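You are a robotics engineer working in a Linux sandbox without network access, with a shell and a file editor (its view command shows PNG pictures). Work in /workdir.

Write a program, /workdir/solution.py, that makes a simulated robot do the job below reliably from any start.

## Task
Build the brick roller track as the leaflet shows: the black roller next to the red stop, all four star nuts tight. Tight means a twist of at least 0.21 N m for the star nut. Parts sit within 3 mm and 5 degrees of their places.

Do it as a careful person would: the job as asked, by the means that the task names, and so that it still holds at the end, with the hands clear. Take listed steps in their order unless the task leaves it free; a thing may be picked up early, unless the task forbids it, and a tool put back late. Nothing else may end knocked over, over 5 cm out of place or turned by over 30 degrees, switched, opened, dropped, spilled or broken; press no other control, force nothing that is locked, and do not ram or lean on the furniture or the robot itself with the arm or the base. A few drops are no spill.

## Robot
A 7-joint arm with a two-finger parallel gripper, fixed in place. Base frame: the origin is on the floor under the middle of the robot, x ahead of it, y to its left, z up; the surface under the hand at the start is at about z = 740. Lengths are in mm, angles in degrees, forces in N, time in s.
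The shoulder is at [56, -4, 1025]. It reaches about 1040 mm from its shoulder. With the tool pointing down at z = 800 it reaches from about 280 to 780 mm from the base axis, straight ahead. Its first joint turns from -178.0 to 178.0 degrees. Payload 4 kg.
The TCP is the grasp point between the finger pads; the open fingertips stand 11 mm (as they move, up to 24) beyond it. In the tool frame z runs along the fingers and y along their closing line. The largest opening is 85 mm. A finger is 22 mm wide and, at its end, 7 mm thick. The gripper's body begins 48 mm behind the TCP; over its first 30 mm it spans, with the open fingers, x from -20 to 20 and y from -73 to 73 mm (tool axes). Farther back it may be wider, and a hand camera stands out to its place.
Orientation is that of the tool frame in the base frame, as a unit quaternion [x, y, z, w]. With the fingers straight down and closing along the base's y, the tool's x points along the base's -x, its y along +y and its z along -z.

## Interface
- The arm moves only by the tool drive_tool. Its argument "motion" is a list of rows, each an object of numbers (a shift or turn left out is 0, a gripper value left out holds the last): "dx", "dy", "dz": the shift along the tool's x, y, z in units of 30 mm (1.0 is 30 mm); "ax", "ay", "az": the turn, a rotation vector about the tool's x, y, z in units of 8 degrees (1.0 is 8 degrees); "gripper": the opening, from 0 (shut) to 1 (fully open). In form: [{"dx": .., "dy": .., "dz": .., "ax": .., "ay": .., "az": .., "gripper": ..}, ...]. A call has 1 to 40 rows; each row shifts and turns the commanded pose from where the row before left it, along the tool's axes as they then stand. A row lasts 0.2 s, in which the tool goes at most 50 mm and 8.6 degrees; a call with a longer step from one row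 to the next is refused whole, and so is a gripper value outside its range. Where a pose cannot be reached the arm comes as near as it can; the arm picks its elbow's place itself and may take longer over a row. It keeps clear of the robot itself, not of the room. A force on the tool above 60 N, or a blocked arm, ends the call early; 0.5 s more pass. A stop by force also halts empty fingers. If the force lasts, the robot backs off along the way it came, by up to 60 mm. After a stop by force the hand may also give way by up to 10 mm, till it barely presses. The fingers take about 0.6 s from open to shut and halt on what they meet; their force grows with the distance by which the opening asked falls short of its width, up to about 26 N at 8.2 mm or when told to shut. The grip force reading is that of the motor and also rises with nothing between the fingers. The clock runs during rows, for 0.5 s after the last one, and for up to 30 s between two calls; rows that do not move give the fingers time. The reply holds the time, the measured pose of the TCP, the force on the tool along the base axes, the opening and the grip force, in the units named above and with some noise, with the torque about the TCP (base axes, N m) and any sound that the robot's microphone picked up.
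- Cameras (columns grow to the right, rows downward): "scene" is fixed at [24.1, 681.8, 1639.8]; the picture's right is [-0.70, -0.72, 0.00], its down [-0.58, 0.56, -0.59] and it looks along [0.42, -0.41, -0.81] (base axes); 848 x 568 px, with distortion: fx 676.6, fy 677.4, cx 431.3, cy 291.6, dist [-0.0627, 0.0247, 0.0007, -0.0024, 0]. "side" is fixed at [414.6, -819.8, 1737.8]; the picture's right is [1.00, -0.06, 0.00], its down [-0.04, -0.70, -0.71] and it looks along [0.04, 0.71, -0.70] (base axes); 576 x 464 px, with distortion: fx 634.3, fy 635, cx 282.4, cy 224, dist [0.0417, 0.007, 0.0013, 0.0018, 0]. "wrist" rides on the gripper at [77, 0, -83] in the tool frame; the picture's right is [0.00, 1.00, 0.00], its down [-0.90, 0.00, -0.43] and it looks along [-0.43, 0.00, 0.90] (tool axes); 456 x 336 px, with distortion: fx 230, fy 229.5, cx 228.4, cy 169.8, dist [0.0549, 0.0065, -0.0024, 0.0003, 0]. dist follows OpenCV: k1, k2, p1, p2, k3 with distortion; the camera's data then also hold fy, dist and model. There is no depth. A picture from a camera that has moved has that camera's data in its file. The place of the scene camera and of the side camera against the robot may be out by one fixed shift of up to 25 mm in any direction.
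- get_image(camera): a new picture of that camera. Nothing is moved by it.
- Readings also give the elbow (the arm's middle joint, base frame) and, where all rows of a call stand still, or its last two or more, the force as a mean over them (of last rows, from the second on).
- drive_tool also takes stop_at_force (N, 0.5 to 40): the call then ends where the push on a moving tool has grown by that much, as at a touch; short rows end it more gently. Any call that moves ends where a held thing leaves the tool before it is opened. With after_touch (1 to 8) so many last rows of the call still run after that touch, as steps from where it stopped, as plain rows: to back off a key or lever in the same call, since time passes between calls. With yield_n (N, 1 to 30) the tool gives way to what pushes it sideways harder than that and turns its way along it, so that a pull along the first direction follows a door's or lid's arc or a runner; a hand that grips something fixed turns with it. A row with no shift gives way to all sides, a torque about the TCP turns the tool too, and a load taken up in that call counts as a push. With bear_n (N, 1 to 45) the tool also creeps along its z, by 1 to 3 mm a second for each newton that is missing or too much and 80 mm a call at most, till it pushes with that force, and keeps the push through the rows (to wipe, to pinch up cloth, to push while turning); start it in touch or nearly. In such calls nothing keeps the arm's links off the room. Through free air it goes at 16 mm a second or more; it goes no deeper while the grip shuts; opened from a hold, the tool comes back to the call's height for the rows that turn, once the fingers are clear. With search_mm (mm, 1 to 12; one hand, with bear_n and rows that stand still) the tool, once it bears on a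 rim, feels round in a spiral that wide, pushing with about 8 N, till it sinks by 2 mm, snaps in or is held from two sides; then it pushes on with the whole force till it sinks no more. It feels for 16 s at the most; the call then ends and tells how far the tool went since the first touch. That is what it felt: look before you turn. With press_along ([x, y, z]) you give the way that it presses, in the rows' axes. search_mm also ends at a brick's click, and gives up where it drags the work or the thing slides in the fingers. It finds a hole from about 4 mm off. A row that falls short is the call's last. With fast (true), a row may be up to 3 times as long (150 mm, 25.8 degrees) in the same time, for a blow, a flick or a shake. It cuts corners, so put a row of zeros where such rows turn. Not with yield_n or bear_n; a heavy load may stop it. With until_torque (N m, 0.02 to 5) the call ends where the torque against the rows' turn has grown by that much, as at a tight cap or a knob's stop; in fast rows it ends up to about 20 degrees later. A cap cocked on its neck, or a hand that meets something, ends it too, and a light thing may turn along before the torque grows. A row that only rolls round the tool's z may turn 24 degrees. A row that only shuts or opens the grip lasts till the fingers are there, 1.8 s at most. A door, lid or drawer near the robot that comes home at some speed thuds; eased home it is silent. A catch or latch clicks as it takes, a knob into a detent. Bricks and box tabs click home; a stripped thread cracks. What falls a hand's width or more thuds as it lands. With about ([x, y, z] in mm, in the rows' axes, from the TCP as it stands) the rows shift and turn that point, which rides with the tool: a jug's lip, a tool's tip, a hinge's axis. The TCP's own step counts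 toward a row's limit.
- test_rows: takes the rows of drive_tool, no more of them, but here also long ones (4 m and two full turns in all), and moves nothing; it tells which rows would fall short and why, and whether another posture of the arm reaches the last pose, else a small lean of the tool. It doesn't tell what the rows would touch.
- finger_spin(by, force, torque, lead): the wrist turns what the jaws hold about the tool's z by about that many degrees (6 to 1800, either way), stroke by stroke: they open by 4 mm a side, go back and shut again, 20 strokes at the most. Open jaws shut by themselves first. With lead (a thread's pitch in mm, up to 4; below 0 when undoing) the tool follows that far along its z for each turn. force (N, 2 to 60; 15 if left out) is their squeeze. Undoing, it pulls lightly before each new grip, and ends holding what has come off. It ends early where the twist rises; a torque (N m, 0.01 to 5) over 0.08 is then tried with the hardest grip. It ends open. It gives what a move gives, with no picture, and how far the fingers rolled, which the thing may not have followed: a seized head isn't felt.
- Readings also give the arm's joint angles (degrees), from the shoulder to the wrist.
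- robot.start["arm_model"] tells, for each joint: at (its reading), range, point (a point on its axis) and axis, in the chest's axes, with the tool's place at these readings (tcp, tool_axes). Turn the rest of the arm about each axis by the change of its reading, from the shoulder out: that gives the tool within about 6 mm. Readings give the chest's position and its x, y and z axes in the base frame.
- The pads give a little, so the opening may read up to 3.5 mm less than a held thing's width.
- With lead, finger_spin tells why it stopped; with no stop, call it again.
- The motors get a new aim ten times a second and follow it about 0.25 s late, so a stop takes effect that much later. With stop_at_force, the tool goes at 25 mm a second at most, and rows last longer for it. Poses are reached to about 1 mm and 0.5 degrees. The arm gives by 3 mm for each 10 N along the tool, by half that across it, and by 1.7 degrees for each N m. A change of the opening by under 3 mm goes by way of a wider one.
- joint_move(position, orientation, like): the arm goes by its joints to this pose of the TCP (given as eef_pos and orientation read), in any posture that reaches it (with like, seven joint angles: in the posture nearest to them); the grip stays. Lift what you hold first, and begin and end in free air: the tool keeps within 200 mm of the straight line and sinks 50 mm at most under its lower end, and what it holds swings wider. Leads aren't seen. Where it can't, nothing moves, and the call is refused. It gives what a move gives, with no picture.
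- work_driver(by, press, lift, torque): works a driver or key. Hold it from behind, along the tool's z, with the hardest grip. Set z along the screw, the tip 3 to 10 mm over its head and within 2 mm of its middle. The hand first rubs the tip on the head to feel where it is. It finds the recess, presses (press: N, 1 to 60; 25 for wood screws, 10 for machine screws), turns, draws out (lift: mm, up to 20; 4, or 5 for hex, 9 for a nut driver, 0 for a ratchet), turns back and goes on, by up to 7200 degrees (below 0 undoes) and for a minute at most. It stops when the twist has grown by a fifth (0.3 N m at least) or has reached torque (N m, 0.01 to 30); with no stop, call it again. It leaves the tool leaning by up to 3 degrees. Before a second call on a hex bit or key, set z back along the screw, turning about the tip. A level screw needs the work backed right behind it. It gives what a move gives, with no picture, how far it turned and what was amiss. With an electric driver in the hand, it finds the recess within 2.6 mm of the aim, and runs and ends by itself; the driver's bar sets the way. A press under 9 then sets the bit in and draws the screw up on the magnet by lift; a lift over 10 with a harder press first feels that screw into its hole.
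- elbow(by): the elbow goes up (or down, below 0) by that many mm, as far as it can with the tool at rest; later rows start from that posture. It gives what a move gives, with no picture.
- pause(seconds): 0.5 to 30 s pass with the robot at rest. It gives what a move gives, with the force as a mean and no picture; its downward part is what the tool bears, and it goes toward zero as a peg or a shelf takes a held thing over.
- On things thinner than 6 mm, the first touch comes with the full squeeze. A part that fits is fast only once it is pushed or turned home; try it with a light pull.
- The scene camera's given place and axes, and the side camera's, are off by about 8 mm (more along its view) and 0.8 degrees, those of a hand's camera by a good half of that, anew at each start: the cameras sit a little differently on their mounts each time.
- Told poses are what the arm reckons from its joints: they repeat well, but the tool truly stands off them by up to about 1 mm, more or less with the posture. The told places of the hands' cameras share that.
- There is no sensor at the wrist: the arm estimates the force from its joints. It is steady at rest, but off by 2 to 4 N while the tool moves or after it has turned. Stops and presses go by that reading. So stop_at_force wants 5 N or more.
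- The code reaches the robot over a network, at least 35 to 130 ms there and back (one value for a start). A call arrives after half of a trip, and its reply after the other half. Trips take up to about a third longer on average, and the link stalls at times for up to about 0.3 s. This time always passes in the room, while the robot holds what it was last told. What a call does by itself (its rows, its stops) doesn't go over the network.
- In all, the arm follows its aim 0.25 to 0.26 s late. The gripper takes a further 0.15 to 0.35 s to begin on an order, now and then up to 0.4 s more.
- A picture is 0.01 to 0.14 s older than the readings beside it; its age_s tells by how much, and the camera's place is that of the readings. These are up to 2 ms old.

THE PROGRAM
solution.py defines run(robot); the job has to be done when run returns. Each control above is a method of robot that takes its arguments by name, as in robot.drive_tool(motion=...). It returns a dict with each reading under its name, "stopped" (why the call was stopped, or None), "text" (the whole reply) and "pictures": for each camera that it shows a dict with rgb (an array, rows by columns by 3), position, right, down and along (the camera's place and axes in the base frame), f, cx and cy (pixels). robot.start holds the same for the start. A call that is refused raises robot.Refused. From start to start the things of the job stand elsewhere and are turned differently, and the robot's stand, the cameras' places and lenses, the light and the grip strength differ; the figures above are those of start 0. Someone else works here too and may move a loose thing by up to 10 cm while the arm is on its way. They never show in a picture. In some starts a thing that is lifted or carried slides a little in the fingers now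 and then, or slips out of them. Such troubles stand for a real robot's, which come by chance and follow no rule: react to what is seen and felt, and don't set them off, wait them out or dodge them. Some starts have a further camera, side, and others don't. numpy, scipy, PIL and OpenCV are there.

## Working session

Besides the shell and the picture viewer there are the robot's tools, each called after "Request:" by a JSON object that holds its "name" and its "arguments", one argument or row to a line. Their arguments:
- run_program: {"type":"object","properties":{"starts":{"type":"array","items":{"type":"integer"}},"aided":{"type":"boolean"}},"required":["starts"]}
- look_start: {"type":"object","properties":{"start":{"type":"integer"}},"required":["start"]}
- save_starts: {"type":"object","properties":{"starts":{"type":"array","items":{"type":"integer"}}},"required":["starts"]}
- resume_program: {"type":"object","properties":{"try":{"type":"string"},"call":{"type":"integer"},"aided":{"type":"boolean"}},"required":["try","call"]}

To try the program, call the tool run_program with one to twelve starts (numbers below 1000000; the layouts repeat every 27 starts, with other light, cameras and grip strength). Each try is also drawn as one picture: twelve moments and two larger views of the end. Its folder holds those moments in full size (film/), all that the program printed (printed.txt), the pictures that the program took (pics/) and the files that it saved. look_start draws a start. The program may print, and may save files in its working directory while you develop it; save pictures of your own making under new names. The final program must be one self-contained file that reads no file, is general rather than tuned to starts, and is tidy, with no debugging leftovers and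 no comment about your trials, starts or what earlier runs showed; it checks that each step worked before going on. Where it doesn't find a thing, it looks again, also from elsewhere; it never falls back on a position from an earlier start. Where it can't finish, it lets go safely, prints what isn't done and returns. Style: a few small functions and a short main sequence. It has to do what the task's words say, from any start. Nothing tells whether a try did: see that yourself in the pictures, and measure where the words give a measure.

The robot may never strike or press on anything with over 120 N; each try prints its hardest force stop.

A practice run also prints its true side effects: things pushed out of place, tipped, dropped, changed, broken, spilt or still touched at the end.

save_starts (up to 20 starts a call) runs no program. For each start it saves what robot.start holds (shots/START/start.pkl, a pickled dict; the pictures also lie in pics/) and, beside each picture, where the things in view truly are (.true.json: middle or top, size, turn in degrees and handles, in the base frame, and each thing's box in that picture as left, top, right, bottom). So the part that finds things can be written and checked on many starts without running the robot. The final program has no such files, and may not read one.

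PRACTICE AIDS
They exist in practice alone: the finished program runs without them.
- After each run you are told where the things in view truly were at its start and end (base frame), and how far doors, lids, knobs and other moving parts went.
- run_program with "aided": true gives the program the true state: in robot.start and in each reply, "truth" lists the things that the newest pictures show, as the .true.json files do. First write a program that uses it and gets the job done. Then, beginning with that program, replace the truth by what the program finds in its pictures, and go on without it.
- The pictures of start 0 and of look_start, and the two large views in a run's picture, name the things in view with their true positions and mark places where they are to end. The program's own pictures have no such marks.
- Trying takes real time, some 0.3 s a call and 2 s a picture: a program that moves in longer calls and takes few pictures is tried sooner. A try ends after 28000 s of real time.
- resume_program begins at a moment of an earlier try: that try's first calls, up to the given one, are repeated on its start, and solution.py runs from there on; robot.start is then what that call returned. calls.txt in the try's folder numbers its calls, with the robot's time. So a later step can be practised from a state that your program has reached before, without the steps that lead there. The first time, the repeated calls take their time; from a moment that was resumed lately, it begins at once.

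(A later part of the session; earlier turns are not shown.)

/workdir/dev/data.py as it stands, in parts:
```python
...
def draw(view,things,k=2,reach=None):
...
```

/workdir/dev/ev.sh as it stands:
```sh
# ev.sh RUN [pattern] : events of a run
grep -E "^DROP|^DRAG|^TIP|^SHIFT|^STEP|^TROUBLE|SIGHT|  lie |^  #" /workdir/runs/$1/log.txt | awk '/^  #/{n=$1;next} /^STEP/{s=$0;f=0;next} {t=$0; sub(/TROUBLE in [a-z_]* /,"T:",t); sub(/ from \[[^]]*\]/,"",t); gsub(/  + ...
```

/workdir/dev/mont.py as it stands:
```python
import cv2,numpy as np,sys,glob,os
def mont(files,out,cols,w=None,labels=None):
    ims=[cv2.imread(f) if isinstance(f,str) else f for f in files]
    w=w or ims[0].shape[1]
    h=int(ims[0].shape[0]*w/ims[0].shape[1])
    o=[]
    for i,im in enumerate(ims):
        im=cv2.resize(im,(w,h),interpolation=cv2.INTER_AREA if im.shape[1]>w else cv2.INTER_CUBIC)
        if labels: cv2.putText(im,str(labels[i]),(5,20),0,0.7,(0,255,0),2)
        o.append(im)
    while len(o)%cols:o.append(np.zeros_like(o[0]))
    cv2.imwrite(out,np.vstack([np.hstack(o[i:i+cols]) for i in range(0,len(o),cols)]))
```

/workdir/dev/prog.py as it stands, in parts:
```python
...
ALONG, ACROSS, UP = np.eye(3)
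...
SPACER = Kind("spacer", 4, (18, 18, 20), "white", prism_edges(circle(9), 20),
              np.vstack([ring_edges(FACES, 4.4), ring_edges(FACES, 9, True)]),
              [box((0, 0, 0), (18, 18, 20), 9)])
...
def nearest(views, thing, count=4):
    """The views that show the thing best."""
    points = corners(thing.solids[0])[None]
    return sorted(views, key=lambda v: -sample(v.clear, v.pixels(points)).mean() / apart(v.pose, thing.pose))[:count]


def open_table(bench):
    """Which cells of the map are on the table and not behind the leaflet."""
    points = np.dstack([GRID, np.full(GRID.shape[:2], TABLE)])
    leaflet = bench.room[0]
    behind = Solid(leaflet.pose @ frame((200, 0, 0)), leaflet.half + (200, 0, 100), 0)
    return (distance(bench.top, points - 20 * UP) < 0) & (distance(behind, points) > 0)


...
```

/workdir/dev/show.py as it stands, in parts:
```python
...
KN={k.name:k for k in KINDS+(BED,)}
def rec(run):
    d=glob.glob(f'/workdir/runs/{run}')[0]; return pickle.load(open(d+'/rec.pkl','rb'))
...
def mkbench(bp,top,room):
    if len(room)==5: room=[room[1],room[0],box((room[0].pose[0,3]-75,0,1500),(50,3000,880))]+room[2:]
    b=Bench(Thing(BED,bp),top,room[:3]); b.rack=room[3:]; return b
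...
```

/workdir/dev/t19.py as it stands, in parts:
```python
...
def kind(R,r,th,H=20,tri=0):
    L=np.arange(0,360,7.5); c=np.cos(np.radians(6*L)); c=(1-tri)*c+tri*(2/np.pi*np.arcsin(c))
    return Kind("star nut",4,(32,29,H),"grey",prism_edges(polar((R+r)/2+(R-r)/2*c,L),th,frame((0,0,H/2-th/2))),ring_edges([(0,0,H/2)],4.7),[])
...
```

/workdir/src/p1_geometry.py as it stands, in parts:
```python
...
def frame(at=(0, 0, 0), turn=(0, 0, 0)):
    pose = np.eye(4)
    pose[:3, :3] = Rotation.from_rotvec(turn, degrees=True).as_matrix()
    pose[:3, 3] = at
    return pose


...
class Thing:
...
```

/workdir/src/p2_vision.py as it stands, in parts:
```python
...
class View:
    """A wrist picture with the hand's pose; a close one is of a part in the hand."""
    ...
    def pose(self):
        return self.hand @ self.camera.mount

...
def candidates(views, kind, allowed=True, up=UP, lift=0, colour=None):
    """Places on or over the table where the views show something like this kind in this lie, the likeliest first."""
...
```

```bash
cd /workdir/dev; for s in 13 19; do echo == $s; sh ev.sh 035_start$s | cut -c1-150 | awk '/SIGHT.*roller/{next} /SIGHT.*none/{next} /lie /{ if ($0 !~ /q0\.[6-9]/) next} /SIGHT /{ if ($0 !~ /q0\.[6-9]/) next} {print}' | head -90; done; cat lg.sh; sh lg.sh 035_start26 879 885;  sh lg.sh 035_start2 1768 1774
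```

```text
== 13
STEP 134 roller 1
 #146 DROP roller 1 7 9 [664. 103. 893.]
 #201  lie 0.6s roller 5 q0.65 at [657.9 81.1 789.7] up [0. 0. 1.] yaw -180 err [0.9 0.1 -2.3]
 #201 SHIFT_TO spacer [617. -25. 750.] up [0. 0. 1.] -> (array([470., -320., 750.]), array([0., 0., 1.]))
 #220 DRAG roller [658. 81. 790.] up [0. 0. 1.] -> [-15. 26. 0.]
 #240  lie 0.6s roller 5 q0.63 at [654.1 85.2 790.1] up [0. 0. 1.] yaw -180 err [1.1 -0.8 -1.9]
 #240 DRAG roller [654. 85. 790.] up [0. 0. 1.] -> [-5. 30. 0.]
 #261  lie 0.6s roller 5 q0.60 at [655. 95.8 776.7] up [-0.01 0. 1. ] yaw -180 err [-0. -0.2 -1.3]
 #261 T:no roller was found
 #315  lie 0.6s roller 5 q0.63 at [654.8 95.8 775.9] up [0. 0. 1.] yaw 0 err [-0.2 -0.2 -2.1]
 #348 T:no roller was found
 #402  lie 0.6s roller 5 q0.69 at [654.8 95.7 777. ] up [0. 0. 1.] yaw 0 err [-0.2 -0.3 -1. ]
 #426  lie 0.6s roller 5 q0.63 at [655. 95.8 777.9] up [-0.03 -0. 1. ] yaw -180 err [0. -0.2 -0.1]
 #435 T:no roller was found
 #439 T:too many tries
STEP 480 roller 4
 #492 DROP roller 4 4 8 [579. 277. 892.]
 #547  lie 0.6s roller 5 q0.78 at [525.9 312.5 771.1] up [-0.3 -0. 0.95] yaw -175 err [0.9 0.5 -0.9]
STEP 680 spacer 2
 #692 DROP spacer 2 4 7 [635. 348. 888.]
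 #747  lie 0.5s roller 5 q0.64 at [655.3 95.7 776.2] up [0. 0. 1.] yaw -0 err [0.3 -0.3 -1.8]
STEP 795 spacer 3
 #807 DROP spacer 3 16 18 [588. 293. 887.]
 #863  lie 0.7s roller 5 q0.64 at [655.3 95.8 776.2] up [0. 0. 1.] yaw -0 err [0.3 -0.2 -1.8]
 #962 T:no spacer was found
 #1016  lie 0.7s roller 5 q0.65 at [655.2 95.6 776.8] up [0. 0. 1.] yaw -0 err [0.2 -0.4 -1.2]
 #1070 T:no spacer was found
 #1124  lie 0.6s roller 5 q0.61 at [655.4 95.6 776. ] up [0. 0. 1.] yaw 0 err [0.4 -0.4 -2. ]
 #1169 T:no spacer was found
 #1173 T:too many tries
STEP 1173 spacer 4
 #1173 T:no spacer was found
 #1226  lie 0.5s roller 5 q0.70 at [655.2 95.9 777. ] up [0. 0. 1.] yaw 0 err [0.2 -0.1 -1. ]
 #1280 T:no spacer was found
 #1334  lie 0.6s roller 5 q0.62 at [655.2 95.9 776.1] up [0. 0. 1.] yaw 0 err [0.2 -0.1 -1.9]
 #1388 T:no spacer was found
 #1442  lie 0.6s roller 5 q0.66 at [655.3 95.9 776.4] up [0. 0. 1.] yaw 0 err [0.3 -0.1 -1.6]
 #1466 T:no spacer was found
 #1470 T:too many tries
STEP 1492 guide rail 2
 #1504 DROP guide rail 2 14 15 [718. 200. 890.]
 #1545  SIGHT 21s guide rail q0.89 [720. 201. 815.] [0.04 0.07 1. ]
 #1554  lie 1.1s guide rail 3 q0.76 at [718.5 197. 819. ] up [0.04 1. -0.07] yaw 90 err [0.5 -2. 3. ]
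 #1569  lie 0.6s roller 5 q0.67 at [655.1 95.9 776.7] up [0. 0. 1.] yaw -0 err [0.1 -0.1 -1.3]
 #1599 SHIFT_TO guide rail [719. 197. 819.] up [0.04 1. -0.07] -> (array([557., -152., 749.]), array([0., 1., 0.]))
 #1604 T:the guide rail is not where it was seen
 #1644  SIGHT 23s guide rail q0.78 [719. 200. 815.] [0.06 0.02 -1. ]
 #1653  lie 1.0s guide rail 3 q0.78 at [718.6 194.2 818.9] up [0.09 0.99 -0.07] yaw 90 err [0.6 -4.8 2.9]
 #1668  lie 0.5s roller 5 q0.67 at [654.9 96. 776.6] up [0. 0. 1.] yaw 0 err [-0.1 -0. -1.4]
 #1722 SHIFT_TO guide rail [719. 194. 819.] up [0.09 0.99 -0.07] -> (array([535., -212., 749.]), array([0., 1., 0.]))
 #1729 T:the guide rail is not where it was seen
 #1769  SIGHT 22s guide rail q0.77 [720. 201. 814.] [0.06 -0.29 -0.95]
 #1778  lie 1.0s guide rail 3 q0.78 at [718.7 192.1 819. ] up [0.13 0.99 -0.1 ] yaw 90 err [0.7 -6.9 3. ]
 #1787  lie 1.0s guide rail 3 q0.62 at [718. 251.8 823.8] up [0.04 0.99 -0.1 ] yaw 89 err [0. 52.8 7.8]
 #1802  lie 0.6s roller 5 q0.66 at [654.9 96.1 776.3] up [0. 0. 1.] yaw -0 err [-0.1 0.1 -1.7]
 #1871 SHIFT_TO guide rail [718. 252. 824.] up [0.04 0.99 -0.1 ] -> (array([596., -164., 749.]), array([0., 1., 0.]))
 #1876 T:the guide rail is not where it was seen
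 #1880 T:too many tries
== 19
STEP 169 roller 3
 #181 DROP roller 3 3 8 [538. 200. 892.]
 #236  lie 0.6s roller 5 q0.73 at [541.8 199.1 780.8] up [-0.56 0. 0.83] yaw -180 err [-0.2 0.1 -0.2]
STEP 278 roller 5
 #290 DROP roller 5 9 10 [648. 302. 857.]
 #384  lie 0.6s roller 5 q0.71 at [653.6 301.4 777.6] up [-0.01 -0. 1. ] yaw -1 err [-0.4 -0.6 -0.4]
 #384 T:no roller was found
 #477 T:no roller was found
 #526 T:no roller was found
 #530 T:too many tries
STEP 550 keeper bar 2
 #562 DROP keeper bar 2 9 14 [667. 84. 888.]
 #602  SIGHT 23s keeper bar q0.88 [683. 110. 810.] [-0.23 0.2 -0.95]
 #617  lie 2.1s keeper bar 5 q0.93 at [682.9 109.7 809.5] up [-0.23 0.2 -0.95] yaw 51 err [-0.1 -0.3 -0.5]
 #632  lie 0.6s roller 5 q0.69 at [653.2 301.1 778.8] up [-0.03 -0. 1. ] yaw -1 err [-0.8 -0.9 0.8]
 #662  lie 0.6s roller 5 q0.69 at [653.5 301.5 777.2] up [-0. -0. 1.] yaw -1 err [-0.5 -0.5 -0.8]
STEP 693 spacer 1
 #705 DROP spacer 1 7 11 [629. -45. 886.]
 #775  lie 0.7s roller 5 q0.67 at [653.4 301.5 777.5] up [-0. 0. 1.] yaw -1 err [-0.6 -0.5 -0.5]
 #799  SIGHT 19s spacer q0.92 [631. -47. 751.] [0. 0. 1.]
 #814  lie 1.9s spacer 5 q0.94 at [631.2 -47.4 750.3] up [0. 0. 1.] yaw 84 err [-122.8 181.6 0.3]
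STEP 835 spacer 2
 #847 DROP spacer 2 6 15 [650. 507. 889.]
 #917  lie 0.7s roller 5 q0.69 at [653.6 301.4 777.3] up [-0.01 -0. 1. ] yaw -1 err [-0.4 -0.6 -0.7]
 #980  lie 1.1s spacer 3 q0.73 at [651.5 482.5 750.7] up [0. 1. 0.] yaw -142 err [-0.5 -0.5 2.7]
 #980 SHIFT_TO spacer [652. 483. 751.] up [0. 1. 0.] -> (array([470., -320., 768.]), array([0. , 0.57, 0.82]))
STEP 1034 spacer 3
 #1046 DROP spacer 3 9 17 [669. 53. 886.]
 #1110  SIGHT 15s spacer q0.87 [672. 50. 828.] [0. 0. 1.]
 #1125  lie 1.5s spacer 5 q0.93 at [671.8 49.2 828.6] up [0. 0. 1.] yaw 44 err [-0.2 -0.8 0.6]
 #1125  SIGHT 17s spacer q0.66 [480. -308. 750.] [-0.04 0.94 -0.34]
 #1134  lie 0.9s spacer 3 q0.73 at [481.3 -306.9 748.4] up [0. 1. 0.] yaw -52 err [-0.7 0.1 0.4]
STEP 1155 spacer 4
 #1155 SHIFT_TO spacer [481. -307. 748.] up [0. 1. 0.] -> (array([470., -320., 752.]), array([0. , 0.34, 0.94]))
 #1167 DROP spacer 4 7 17 [475. -312. 888.]
 #1238  lie 0.5s roller 5 q0.69 at [653.4 301.5 777.3] up [-0.01 -0. 1. ] yaw -1 err [-0.6 -0.5 -0.7]
 #1292 T:no spacer was found
 #1376  lie 0.5s roller 5 q0.68 at [653.6 301.6 778.1] up [-0.02 0. 1. ] yaw -1 err [-0.4 -0.4 0.1]
 #1445 T:no spacer was found
 #1514  lie 0.6s roller 5 q0.67 at [653.4 301.6 777.5] up [-0.01 -0. 1. ] yaw -1 err [-0.6 -0.4 -0.5]
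 #1553 T:no spacer was found
 #1557 T:too many tries
STEP 1598 star nut 1
 #1610 DROP star nut 1 12 13 [586. 66. 888.]
 #1612 T:stopped in row 1: the held thing left the tool; the commanded pose is now the measured one
 #1696  lie 0.5s roller 5 q0.64 at [654. 301.4 776.9] up [-0.01 -0. 1. ] yaw -1 err [-0. -0.6 -1.1]
 #1768  SIGHT 60s star nut q0.91 [586. 64. 850.] [0. 0. 1.]
 #1783  lie 2.8s star nut 5 q0.85 at [586.4 63.7 849.7] up [0. 0. 1.] yaw -12 err []
STEP 1784 star nut 2
 #1796 DROP star nut 2 6 15 [766. 516. 886.]
 #1867  lie 0.5s roller 5 q0.67 at [654.1 301.5 776.9] up [-0.01 0. 1. ] yaw -1 err [0.1 -0.5 -1.1]
 #1951  SIGHT 63s star nut q0.96 [776. 519. 749.] [0. 0. 1.]
 #1951  SIGHT 63s star nut q0.69 [614. 291. 763.] [0.13 0.93 -0.34]
 #1960 DRAG star nut [616. 288. 768.] up [0.06 0.99 0.14] -> [4. 25. 0.]
 #1975 DRAG star nut [616. 290. 768.] up [0.06 0.99 0.14] -> [14. 79. 0.]
 #1990 DRAG star nut [615. 290. 768.] up [0.06 0.99 0.14] -> [14. 79. 0.]
STEP 2026 star nut 3
 #2038 DROP star nut 3 6 15 [493. -2. 888.]
 #2139  SIGHT 14s spacer q0.60 [651. 147. 800.] [0.02 0.99 -0.17]
 #2196  SIGHT 53s star nut q0.95 [776. 519. 749.] [0. 0. 1.]
 #2196  SIGHT 53s star nut q0.67 [664. 171. 801.] [0. 1. 0.]
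 #2211  SIGHT 56s star nut q0.66 [616. 283. 785.] [0.01 0.92 -0.38]
 #2253 T:no star nut was found
 #2337  lie 0.5s roller 5 q0.69 at [655.2 302.3 777.1] up [-0.01 0. 1. ] yaw -1 err [0.2 -0.7 -0.9]
 #2406  SIGHT 51s star nut q0.92 [777. 519. 749.] [0. 0. 1.]
 #2406  SIGHT 51s star nut q0.66 [665. 172. 801.] [0. 1. 0.]
 #2421  SIGHT 54s star nut q0.66 [616. 284. 784.] [-0.06 0.94 -0.33]
 #2442  lie 1.5s star nut 3 q0.61 at [688.9 284.6 769.3] up [0.19 0.98 -0.04] yaw 179 err []
 #2457 DRAG star nut [689. 285. 769.] up [0.19 0.98 -0.04] -> [-14. 79. 0.]
 #2472 T:no star nut was found
 #2619  SIGHT 54s star nut q0.90 [776. 519. 749.] [0. 0. 1.]
 #2619  SIGHT 54s star nut q0.64 [614. 286. 784.] [-0.95 -0.03 -0.31]
 #2631  SIGHT 56s star nut q0.62 [665. 171. 801.] [0. 1. 0.]
 #2646  SIGHT 59s star nut q0.60 [687. 282. 757.] [0.15 0.94 0.3 ]
 #2655  lie 1.6s star nut 3 q0.62 at [687.9 284.8 768.7] up [0.09 1. -0.03] yaw 179 err []
 #2670 DRAG star nut [688. 285. 769.] up [0.09 1. -0.03] -> [-12. 22. 0.]
 #2682  lie 1.0s star nut 2 q0.63 at [687. 304. 768.4] up [0. 1. 0.] yaw -2 err []
 #2682 SHIFT_TO star nut [687. 304. 768.] up [0. 1. 0.] -> (array([535., -212., 767.]), array([0. , 0.57, 0.82]))
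 #2685 T:the star nut is not where it was seen
 #2689 T:too many tries
STEP 2689 star nut 4
 #2689 SHIFT_TO star nut [687. 304. 768.] up [0. 1. 0.] -> (array([470., -320., 767.]), array([0. , 0.57, 0.82]))
 #2691 T:the star nut is not where it was seen
 #2760  lie 0.5s roller 5 q0.67 at [648.5 302.8 778.1] up [-0.02 0. 1. ] yaw -1 err [-1.5 -1.2 0.1]
 #2841  SIGHT 51s star nut q0.92 [776. 518. 750.] [0. 0. 1.]
 #2841  SIGHT 51s star nut q0.78 [883. 781. 753.] [0. 0.87 0.49]
 #2841  SIGHT 51s star nut q0.62 [674. 165. 801.] [0. 1. 0.]
 #2856  SIGHT 53s star nut q0.61 [616. 293. 762.] [0.05 0.95 -0.31]
 #2880 SHIFT_TO star nut [616. 300. 769.] up [0. 0.99 -0.17] -> (array([470., -320., 762.]), array([0. , 0.49, 0.87])
 #2883 T:the star nut is not where it was seen
# lg.sh RUN FROM TO : compact log between two call numbers
awk -v a=$2 -v b=${3:-99999} '/^  #/{n=substr($1,2)+0} n>=a&&n<=b' /workdir/runs/$1/log.txt | sed -e 's/ T\[[^]]*\]//' -e 's/j\[[^]]*\]//' -e 's/  */ /g' -e 's/\[ /[/g' -e 's/,//g' -e "s/{'stop_at_force': /SF/" -e 's/: the force on the tool.*//' | cut -c1-150
 #879 11 t1292 [689.6 290.6 941.1] F[0.2 1.0 2.0] w85.2 
 lie 0.7s roller 5 q0.35 from [692. 288. 824.] at [695.2 287.5 823.4] up [-0.06 -0. 1. ] yaw -180 err [-5.8 -13.5 45.4]
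 SIGHT none more roller
STOCK 77.8s [('rail' 648 526 747 0) ('rail' 651 -123 747 178) (' bar' 705 -238 745 7) ('acer' 712 -82 750 4) ('acer' 734 7 750 4) ('acer' 602 433 750 
 plan 0.0s keeper bar [601.24 228.43 779.98] cost 3 tilt 12/-0 swing 0 head -121/-270 hold [0. -0. 20.96]
 #882 20 t1297 [591.1 228.7 884.1] F[1.1 2.2 0.9] w27.6 
 fit bar q0.93 d [-0.6 -1.4 0. 0. 0. 0. ] at [600.7 227. 780. ] 64.3 err [-0.3 -1. -0. ]
 #884 4 t1299 [592.2 227.3 828.9] F[0.0 2.8 0.6] w27.6 
 fit bar q0.97 d [-2.7 -5.8 0. -0. -0. 0. ] at [598. 221.2 780. ] 64.3 err [-3. -6.8 -0. ]
TROUBLE in look_closely the keeper bar is not where it was seen
TROUBLE in pick the keeper bar is not where it was seen
TROUBLE in fetch the keeper bar is not where it was seen
 #1768 12 t2759 [581.3 249.3 888.8] F[0.4 -1.0 -0.8] w85.3 
 lie 1.3s spacer 5 q0.44 from [585. 247. 797.] at [577. 249.2 794. ] up [0. 1. 0.] yaw -8 err [-45. -88.8 36. ]
 SIGHT none more spacer
STOCK 61.6s [(' nut' 489 -232 750 -8) (' nut' 748 534 750 50) (' nut' 568 -260 750 8) (' nut' 496 602 750 40) ('acer' 424 270 755 -89) ('rail' 632 120
 plan 0.0s guide rail [632.18 120.2 815.24] cost -14 tilt 2/10 swing 0 head -129/-90 hold [-1.17 -0. 20.58]
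 #1771 16 t2765 [628.9 123.5 920.7] F[-0.8 -1.2 -0.1] w29.6 
 fit rail q0.57 d [0.5 -0.7 0. -0. -0. -0.3] at [632.7 119.5 815.2] 49.5 err [1.7 -1.5 0.2]
 #1773 4 t2766 [629.5 122.2 864.6] F[0.1 -1.3 -1.5] w29.6 
 fit rail q0.42 d [2.4 4.3 -0. -0. -0. -0.2] at [635.1 123.8 815.2] 49.3 err [4.1 2.8 0.2]
TROUBLE in look_closely the guide rail is not where it was seen
TROUBLE in pick the guide rail is not where it was seen
TROUBLE in fetch the guide rail is not where it was seen
```

```bash
cd /workdir/dev; python3 show.py 035_start2 1685 1693 1772 1774 && cp a.png b.png; python3 show.py 035_start13 1548 1551 1554 1603 1605 truth | grep rail
```

```text
1548 guide rail [718.0, 199.0, 816.0] 90.0 4 [798.0, 834.0]
1548 guide rail [594.0, 200.0, 825.0] 90.0 0 [818.0, 832.0]
1551 guide rail [718.0, 199.0, 816.0] 90.0 4 [798.0, 834.0]
1551 guide rail [594.0, 200.0, 825.0] 90.0 0 [818.0, 832.0]
1554 guide rail [718.0, 199.0, 816.0] 90.0 4 [798.0, 834.0]
1554 guide rail [594.0, 200.0, 825.0] 90.0 0 [818.0, 832.0]
1603 guide rail [718.0, 199.0, 816.0] 90.0 4 [798.0, 834.0]
1603 guide rail [594.0, 200.0, 825.0] 90.0 0 [818.0, 832.0]
1605 guide rail [718.0, 199.0, 816.0] 90.0 4 [798.0, 834.0]
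1605 guide rail [594.0, 200.0, 825.0] 90.0 0 [818.0, 832.0]
```

View /workdir/dev/b.png

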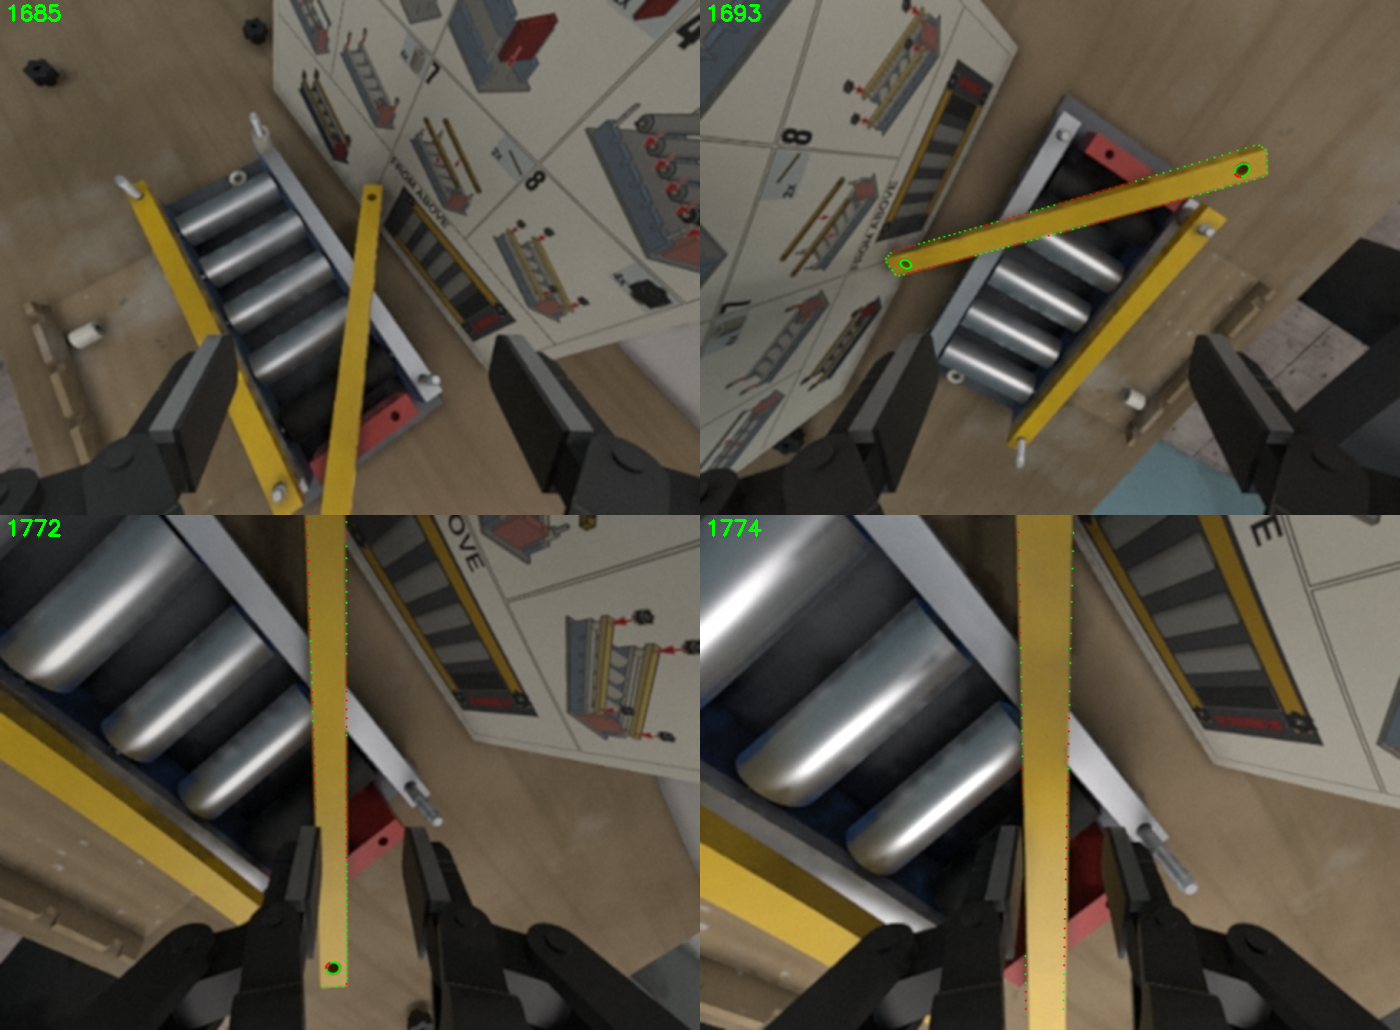

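View /workdir/dev/a.png

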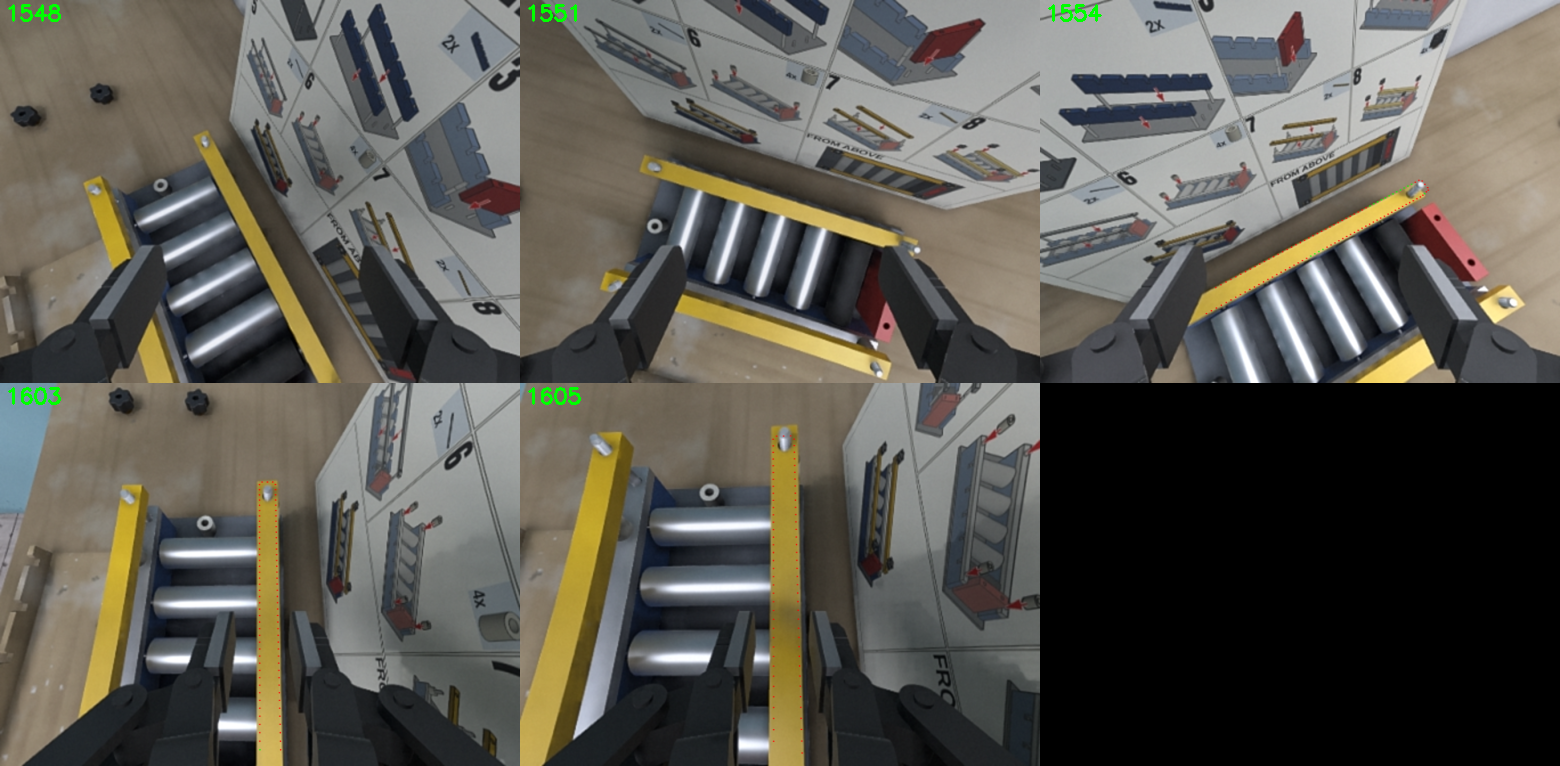

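```bash
cd /workdir/dev; sh lg.sh 035_start2 1202 1206; sh lg.sh 035_start2 1246 1251;  python3 show.py 035_start2 1199 1202 1206 1249 truth | grep spacer
```

```text
 #1202 22 t1770 [422.2 270.7 848.4] F[0.2 1.7 -0.9] w84.7 
 lie 0.6s spacer 2 q0.66 from [425. 269. 757.] at [424.5 269.7 755. ] up [-0.15 0.98 0.15] yaw -89 err [-197.5 -68.3 -3. ]
 SIGHT none more spacer
STOCK 31.7s [('rail' 536 -137 747 3) ('rail' 524 530 747 179) (' nut' 489 -232 750 -8) (' nut' 748 534 750 50) (' nut' 568 -260 750 8) (' nut' 496 602
 plan 0.8s NONE spacer [424.49 269.73 755.02]
 plan 1.3s NONE spacer [424.49 269.73 755.02]
 plan 0.9s spacer [424.49 269.73 755.02] cost -4 tilt -6/63 swing 0 head 1/-158 hold [-2.44 -0. 20.27]
SHIFT_TO spacer [424. 270. 755.] up [-0.15 0.98 0.15] -> (array([470. -320. 752.]) array([0.  0.2  0.98]))
 #1205 33 t1782 [420.2 267.0 860.9] F[-0.2 2.0 1.3] w30.3 
 fit spacer q0.39 d [-1.2 0.6 0. -0. 0. 0.2] at [423.3 270.4 755. ] -89.0 err [-198.7 -67.6 -3. ]
TROUBLE in look_closely the spacer is not where it was seen
TROUBLE in pick the spacer is not where it was seen
TROUBLE in shift_to the spacer is not where it was seen
TROUBLE in rearrange the spacer is not where it was seen
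TROUBLE in fetch the spacer is not where it was seen
 #1246 17 t1836 [548.2 228.9 943.6] F[0.2 1.3 -0.9] w84.7 
 fit bed q0.82 d [0.2 0.4 0. 0. 0. 0. ] at [598.4 199.3 744. ] -90.3 err [1.4 0.3 0. ]
 SIGHT none more roller
 SIGHT none more spacer
STOCK 32.2s [('rail' 536 -137 747 3) ('rail' 524 530 747 179) (' nut' 489 -232 750 -8) (' nut' 748 534 750 50) (' nut' 568 -260 750 8) (' nut' 496 602
 plan 0.7s NONE spacer [424.49 269.73 755.02]
 plan 1.3s NONE spacer [424.49 269.73 755.02]
 plan 0.9s spacer [424.49 269.73 755.02] cost -4 tilt -6/63 swing 0 head 1/-194 hold [-2.44 -0. 20.27]
SHIFT_TO spacer [424. 270. 755.] up [-0.15 0.98 0.15] -> (array([421. 374. 752.]) array([0.  0.2  0.98]))
 #1249 40 t1874 [420.8 267.9 860.4] F[-0.1 1.2 3.8] w29.9 
 #1250 2 t1875 [420.7 267.9 860.8] F[0.0 0.7 3.8] w29.9 
 fit spacer q0.39 d [-1.1 1. 0. 0. -0. -0.5] at [423.4 270.7 755. ] -89.7 err [-198.6 -67.3 -3. ]
TROUBLE in look_closely the spacer is not where it was seen
TROUBLE in pick the spacer is not where it was seen
TROUBLE in shift_to the spacer is not where it was seen
TROUBLE in rearrange the spacer is not where it was seen
TROUBLE in fetch the spacer is not where it was seen
1199 spacer [622.0, 338.0, 758.0] 59.0 0 [748.0, 768.0]
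1199 spacer [535.0, 65.0, 808.0] -145.0 0 [798.0, 818.0]
1199 spacer [661.0, 334.0, 808.0] -104.0 0 [798.0, 818.0]
1202 spacer [622.0, 338.0, 758.0] 59.0 0 [748.0, 768.0]
1202 spacer [535.0, 65.0, 808.0] -145.0 0 [798.0, 818.0]
1202 spacer [661.0, 334.0, 808.0] -104.0 0 [798.0, 818.0]
1206 spacer [622.0, 338.0, 758.0] 59.0 0 [748.0, 768.0]
1206 spacer [535.0, 65.0, 808.0] -145.0 0 [798.0, 818.0]
1206 spacer [661.0, 334.0, 808.0] -104.0 0 [798.0, 818.0]
1249 spacer [622.0, 338.0, 758.0] 59.0 0 [748.0, 768.0]
1249 spacer [535.0, 65.0, 808.0] -145.0 0 [798.0, 818.0]
1249 spacer [661.0, 334.0, 808.0] -104.0 0 [798.0, 818.0]
```

View /workdir/dev/a.png

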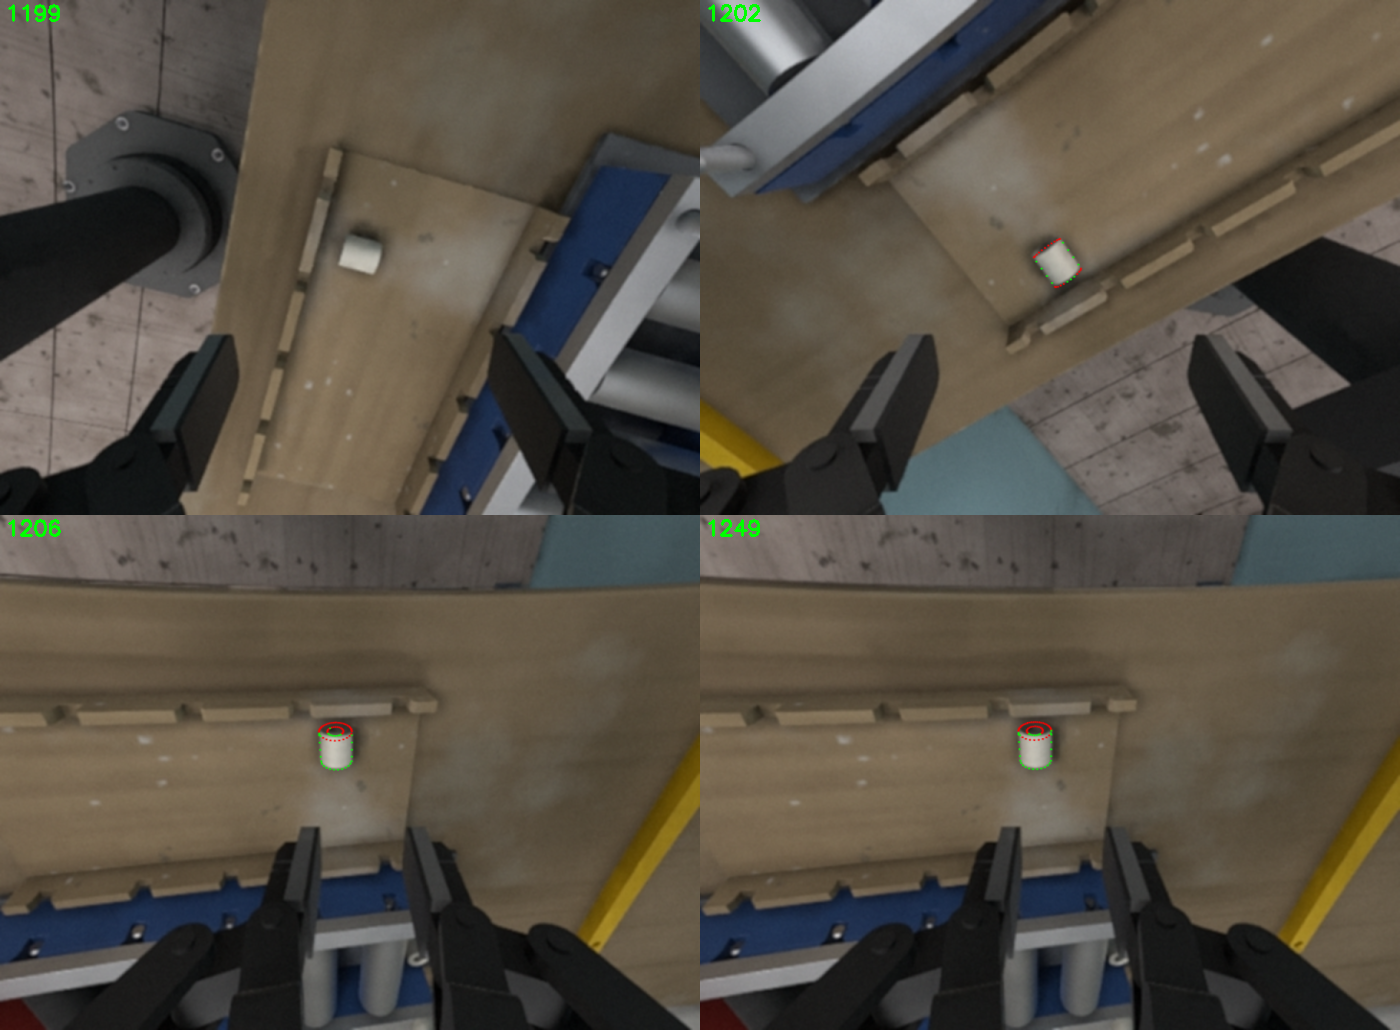

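```bash
cd /workdir/dev; cat t2.py | head -40; cat data.py | head -40; cat > t3.py <<'E'
from show import *
import time
def case(run,n,kind):
    D=rec(run); s=[s for s in D['searches'] if s['n']>=n and s['kind']==kind.name][0]
    _,bp,top,room,loose,seated=pickle.loads(s['bench'])
    b=mkbench(bp,top,room); b.loose=[Thing(KN[a],p,k) for a,p,k in loose]; b.seated=[Thing(KN[a],p,k) for a,p,k in seated]
    vs=[View(D['camera'],r['pic'],r['hand'],min(85,r['width'])) for r in D['rec'] if r['n'] in s['views']]
    return D,b,vs
if __name__=='__main__':
  for run,n,at in (('035_start2',960,(622,338)),('035_start13',730,None),('035_start4',1760,None)):
    D,b,vs=case(run,n,SPACER)
    tr={tuple(t['centre']) for r in D['rec'] if n<r['n']<n+100 for t in r['truth'] if t['name']=='spacer'}
    print(run,len(vs),tr)
    for lift in (0,8,20,45):
        print(lift,[(round(s,2),*t.pose[:2,3].astype(int).tolist()) for s,t in islice(candidates(vs,SPACER,open_table(b),UP,lift),25)])
    ims=[draw(v,[]) for v in nearest(vs,Thing(SPACER,b.bed.pose@frame((-140,0,14))),6)]
  mont(ims,'/workdir/dev/a.png',3,520,range(6))
E
python3 t3.py
```

```text
from show import *
import time,prog
cases=[('033_start25',525,556,ROLLER,(405,354),(544,362,783)),('033_start21',346,377,ROLLER,(405,253),(553,96,778)),('033_start22',528,561,KEEPER,(606,-28),(560,103,823)),('033_start24',505,540,KEEPER,(517,-74),(510,50,822))]
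fl=prog.fit_lie; Q={}
def f(v,t,o): q=fl(v,t,o); Q[id(t)]=q; t.q=q; return q
prog.fit_lie=f
ims=[]
for run,a,b,kind,at,tr in cases:
    D=rec(run); V=views(D,a,b); B=state(D,a)
    if run[-2:]=='25': 
        lost=[t for t in B.loose if t.kind is kind and t.pose[1,3]>200][0]
    else: lost=min((t for t in B.loose if t.kind is kind),key=lambda t:norm(t.pose[:2,3]-at))
    B.loose.remove(lost); t0=time.time()
    S=list(sightings(V,B,kind)); print(run,'%.1fs'%(time.time()-t0))
    for t in S: print('   q%.2f'%t.q,t.pose[:3,3].round(),'axis',t.pose[:3,0],'up',t.pose[2,:3],'err',(t.pose[:3,3]-tr).round(1))
    if S: ims+=[draw(v,S[:1]) for v in nearest(V,S[0],3)]
mont(ims,'a.png',3,520)
from prog import *
import pickle,prog
np.set_printoptions(precision=2,suppress=True,linewidth=200)
def load(s,f=None):
    L=pickle.load(open(f or f'/workdir/data/survey{s}.pkl','rb'))
    cam=Camera(dict(L[0]['read'],pictures={'wrist':L[0]['pic']}))
    V={}
    for l in L:
        if l.get('cam')=='wrist': V.setdefault(l['tag'],[]).append(View(cam,l['pic'],tool_pose(l['read']),l['read']['width']))
    cam.learn_wood(V['survey'])
    tr=[l for l in L if l.get('tag')=='scene']
    tr=tr[0]['truth'] if tr else None; tr=tr['things'] if isinstance(tr,dict) else tr
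    return cam,V,tr
def draw(view,things,k=2,reach=None):
    im=cv2.resize(np.uint8(view.rgb[:,:,::-1]),None,fx=k,fy=k,interpolation=cv2.INTER_CUBIC)
    def dot(u,c): cv2.circle(im,tuple(np.round(((u+.5)*k-.5)*8).astype(int).tolist()),5,c,-1,cv2.LINE_AA,3)
    for t in things:
      for g,c in edges_in_sight(view,t,solids_of(x for x in things if apart(x.pose,t.pose)>5)):
        if not g.size: continue
        e=find_edges(view,t,g,c,reach or 2)
        for u,o in zip(view.pixels(e[:,:3]),e[:,6]): dot(u,(0,255,0) if abs(o)<1 else (0,0,255))
    return im
def yaw(p): return np.degrees(np.arctan2(p[1,0],p[0,0]))
NAMES={'slotted side plate':PLATE,'keeper bar':KEEPER,'guide rail':RAIL,'steel roller':ROLLER,'brake roller':ROLLER,'end stop':STOP,'spacer':SPACER,'track bed':BED}
035_start2 14 {(660.0, 333.0, 864.0), (660.0, 334.0, 845.0), (719.0, 593.0, 750.0), (535.0, 65.0, 808.0), (622.0, 338.0, 758.0), (719.0, 593.0, 790.0)}
0 [(0.68, 722, 596), (0.59, 814, -96), (0.54, 566, 254), (0.52, 566, 198), (0.51, 644, 198), (0.47, 624, 344), (0.47, 592, 254), (0.47, 624, 196), (0.46, 588, 198), (0.46, 636, 254), (0.45, 564, 140), (0.45, 636, 310), (0.43, 534, 66), (0.43, 612, 254), (0.42, 726, 360), (0.41, 602, 308), (0.41, 642, 142), (0.4, 568, 310), (0.4, 838, 810), (0.4, 536, 98), (0.4, 536, 168), (0.36, 534, 118), (0.36, 584, 142), (0.36, 536, 140), (0.36, 540, 336)]
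8 [(0.69, 718, 592), (0.59, 566, 252), (0.59, 624, 340), (0.57, 566, 198), (0.57, 644, 198), (0.55, 812, -94), (0.54, 638, 254), (0.53, 636, 308), (0.52, 586, 198), (0.52, 588, 252), (0.51, 624, 198), (0.5, 564, 142), (0.49, 640, 142), (0.49, 726, 360), (0.49, 608, 308), (0.49, 608, 252), (0.49, 568, 308), (0.47, 536, 98), (0.47, 534, 68), (0.46, 588, 308), (0.45, 536, 170), (0.45, 534, 118), (0.42, 672, 116), (0.41, 672, 336), (0.41, 670, 62)]
20 [(0.67, 566, 250), (0.66, 640, 198), (0.66, 564, 198), (0.65, 638, 304), (0.62, 638, 252), (0.62, 566, 304), (0.62, 638, 144), (0.59, 584, 198), (0.59, 586, 250), (0.58, 564, 144), (0.57, 536, 102), (0.57, 620, 198), (0.57, 590, 304), (0.56, 618, 250), (0.56, 534, 76), (0.55, 536, 170), (0.55, 536, 122), (0.55, 668, 118), (0.55, 610, 304), (0.53, 620, 338), (0.52, 668, 168), (0.52, 666, 64), (0.52, 712, 588), (0.51, 668, 220), (0.51, 666, 98)]
45 [(0.74, 536, 88), (0.68, 660, 82), (0.68, 536, 114), (0.67, 660, 172), (0.67, 660, 56), (0.66, 660, 120), (0.65, 632, 198), (0.64, 662, 318), (0.64, 660, 272), (0.64, 566, 246), (0.63, 536, 174), (0.63, 660, 220), (0.63, 630, 148), (0.62, 632, 296), (0.61, 538, 344), (0.6, 566, 198), (0.6, 632, 246), (0.59, 660, 140), (0.59, 536, 134), (0.58, 538, 216), (0.58, 566, 296), (0.58, 586, 196), (0.57, 612, 246), (0.57, 566, 146), (0.57, 612, 196)]
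035_start13 14 {(594.0, 65.0, 808.0), (852.0, 582.0, 790.0), (852.0, 583.0, 750.0), (644.0, 344.0, 758.0), (720.0, 333.0, 844.0), (720.0, 334.0, 808.0), (720.0, 333.0, 865.0)}
0 [(0.61, 848, 580), (0.56, 472, -322), (0.52, 646, 350), (0.51, 622, 198), (0.5, 644, 198), (0.49, 698, 140), (0.49, 622, 312), (0.48, 620, 254), (0.48, 646, 254), (0.48, 686, 196), (0.45, 706, 198), (0.44, 664, 198), (0.44, 594, 168), (0.44, 698, 254), (0.43, 648, 310), (0.43, 594, 104), (0.42, 626, 142), (0.42, 730, 110), (0.41, 728, 84), (0.4, 700, 310), (0.4, 594, 220), (0.4, 594, 68), (0.4, 730, 62), (0.4, 678, 254), (0.39, 594, 124)]
8 [(0.63, 644, 346), (0.57, 472, -318), (0.57, 624, 198), (0.57, 846, 578), (0.55, 644, 198), (0.54, 624, 252), (0.54, 622, 310), (0.53, 702, 198), (0.53, 644, 252), (0.52, 700, 142), (0.51, 644, 310), (0.51, 682, 198), (0.5, 728, 64), (0.5, 594, 168), (0.5, 624, 144), (0.5, 594, 100), (0.49, 728, 112), (0.49, 698, 252), (0.49, 594, 120), (0.47, 700, 308), (0.47, 728, 84), (0.46, 594, 70), (0.46, 678, 252), (0.45, 594, 218), (0.45, 732, 334)]
20 [(0.65, 622, 198), (0.64, 622, 250), (0.63, 698, 198), (0.63, 724, 66), (0.63, 622, 304), (0.63, 698, 304), (0.61, 698, 250), (0.61, 622, 144), (0.6, 642, 198), (0.6, 594, 96), (0.6, 594, 116), (0.6, 594, 172), (0.59, 642, 250), (0.59, 644, 342), (0.59, 724, 110), (0.58, 698, 144), (0.58, 642, 304), (0.57, 678, 198), (0.56, 724, 86), (0.55, 728, 282), (0.55, 726, 174), (0.55, 594, 76), (0.55, 678, 250), (0.54, 678, 304), (0.54, 594, 216)]
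45 [(0.74, 594, 88), (0.7, 718, 80), (0.68, 594, 116), (0.67, 718, 272), (0.67, 594, 172), (0.66, 718, 174), (0.66, 718, 122), (0.65, 718, 102), (0.64, 718, 316), (0.64, 718, 222), (0.63, 622, 148), (0.63, 690, 148), (0.63, 622, 296), (0.63, 622, 246), (0.63, 622, 198), (0.62, 690, 198), (0.61, 690, 246), (0.61, 594, 136), (0.61, 690, 296), (0.6, 642, 198), (0.6, 718, 54), (0.6, 642, 246), (0.6, 594, 214), (0.59, 594, 192), (0.58, 670, 198)]
035_start4 14 {(668.0, -262.0, 750.0), (641.0, 296.0, 758.0), (662.0, 277.0, 866.0), (555.0, 624.0, 790.0), (554.0, 624.0, 750.0), (662.0, 277.0, 845.0), (663.0, 277.0, 808.0)}
0 [(0.7, 668, -264), (0.65, 556, 626), (0.48, 642, 300), (0.47, 538, 24), (0.46, 648, 142), (0.45, 566, 142), (0.44, 536, 168), (0.44, 626, 140), (0.44, 538, 56), (0.44, 594, 142), (0.43, 536, 108), (0.42, 664, -466), (0.41, 636, 198), (0.41, 590, 198), (0.41, 568, 86), (0.4, 566, 198), (0.39, 536, 76), (0.39, 536, 128), (0.39, 682, 146), (0.38, 568, 254), (0.38, 638, 254), (0.38, 536, 2), (0.38, 680, 166), (0.38, 610, 198), (0.36, 536, 218)]
8 [(0.69, 668, -262), (0.65, 554, 622), (0.56, 640, 298), (0.56, 646, 142), (0.52, 538, 26), (0.51, 538, 168), (0.51, 538, 58), (0.51, 568, 142), (0.5, 538, 114), (0.49, 590, 142), (0.49, 624, 140), (0.49, 568, 86), (0.48, 588, 196), (0.48, 636, 196), (0.48, 640, 252), (0.48, 566, 250), (0.47, 566, 196), (0.45, 536, 94), (0.45, 678, 160), (0.44, 678, 136), (0.44, 616, 196), (0.44, 620, 250), (0.43, 588, 250), (0.43, 678, 180), (0.43, 538, 220)]
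20 [(0.68, 642, 142), (0.63, 642, 194), (0.62, 640, 248), (0.62, 568, 88), (0.62, 566, 246), (0.61, 828, 762), (0.6, 538, 22), (0.6, 538, 62), (0.6, 538, 166), (0.6, 538, 114), (0.6, 566, 140), (0.59, 566, 194), (0.58, 538, 42), (0.58, 586, 194), (0.58, 588, 142), (0.58, 644, 90), (0.57, 622, 142), (0.57, 666, -260), (0.57, 672, 164), (0.56, 586, 246), (0.56, 620, 246), (0.55, 668, 278), (0.55, 670, 218), (0.55, 672, 124), (0.55, 622, 194)]
45 [(0.73, 540, 26), (0.69, 664, 24), (0.67, 540, 64), (0.66, 540, 164), (0.66, 540, 114), (0.66, 664, 56), (0.65, 664, 168), (0.65, 634, 142), (0.64, 664, 118), (0.64, 664, 284), (0.62, 634, 190), (0.62, 664, 262), (0.62, 664, 216), (0.61, 664, 0), (0.6, 800, 752), (0.6, 568, 240), (0.6, 664, 188), (0.59, 540, 212), (0.59, 664, 148), (0.59, 538, 260), (0.58, 540, 84), (0.58, 568, 90), (0.57, 538, 284), (0.57, 664, 76), (0.56, 588, 190)]
```

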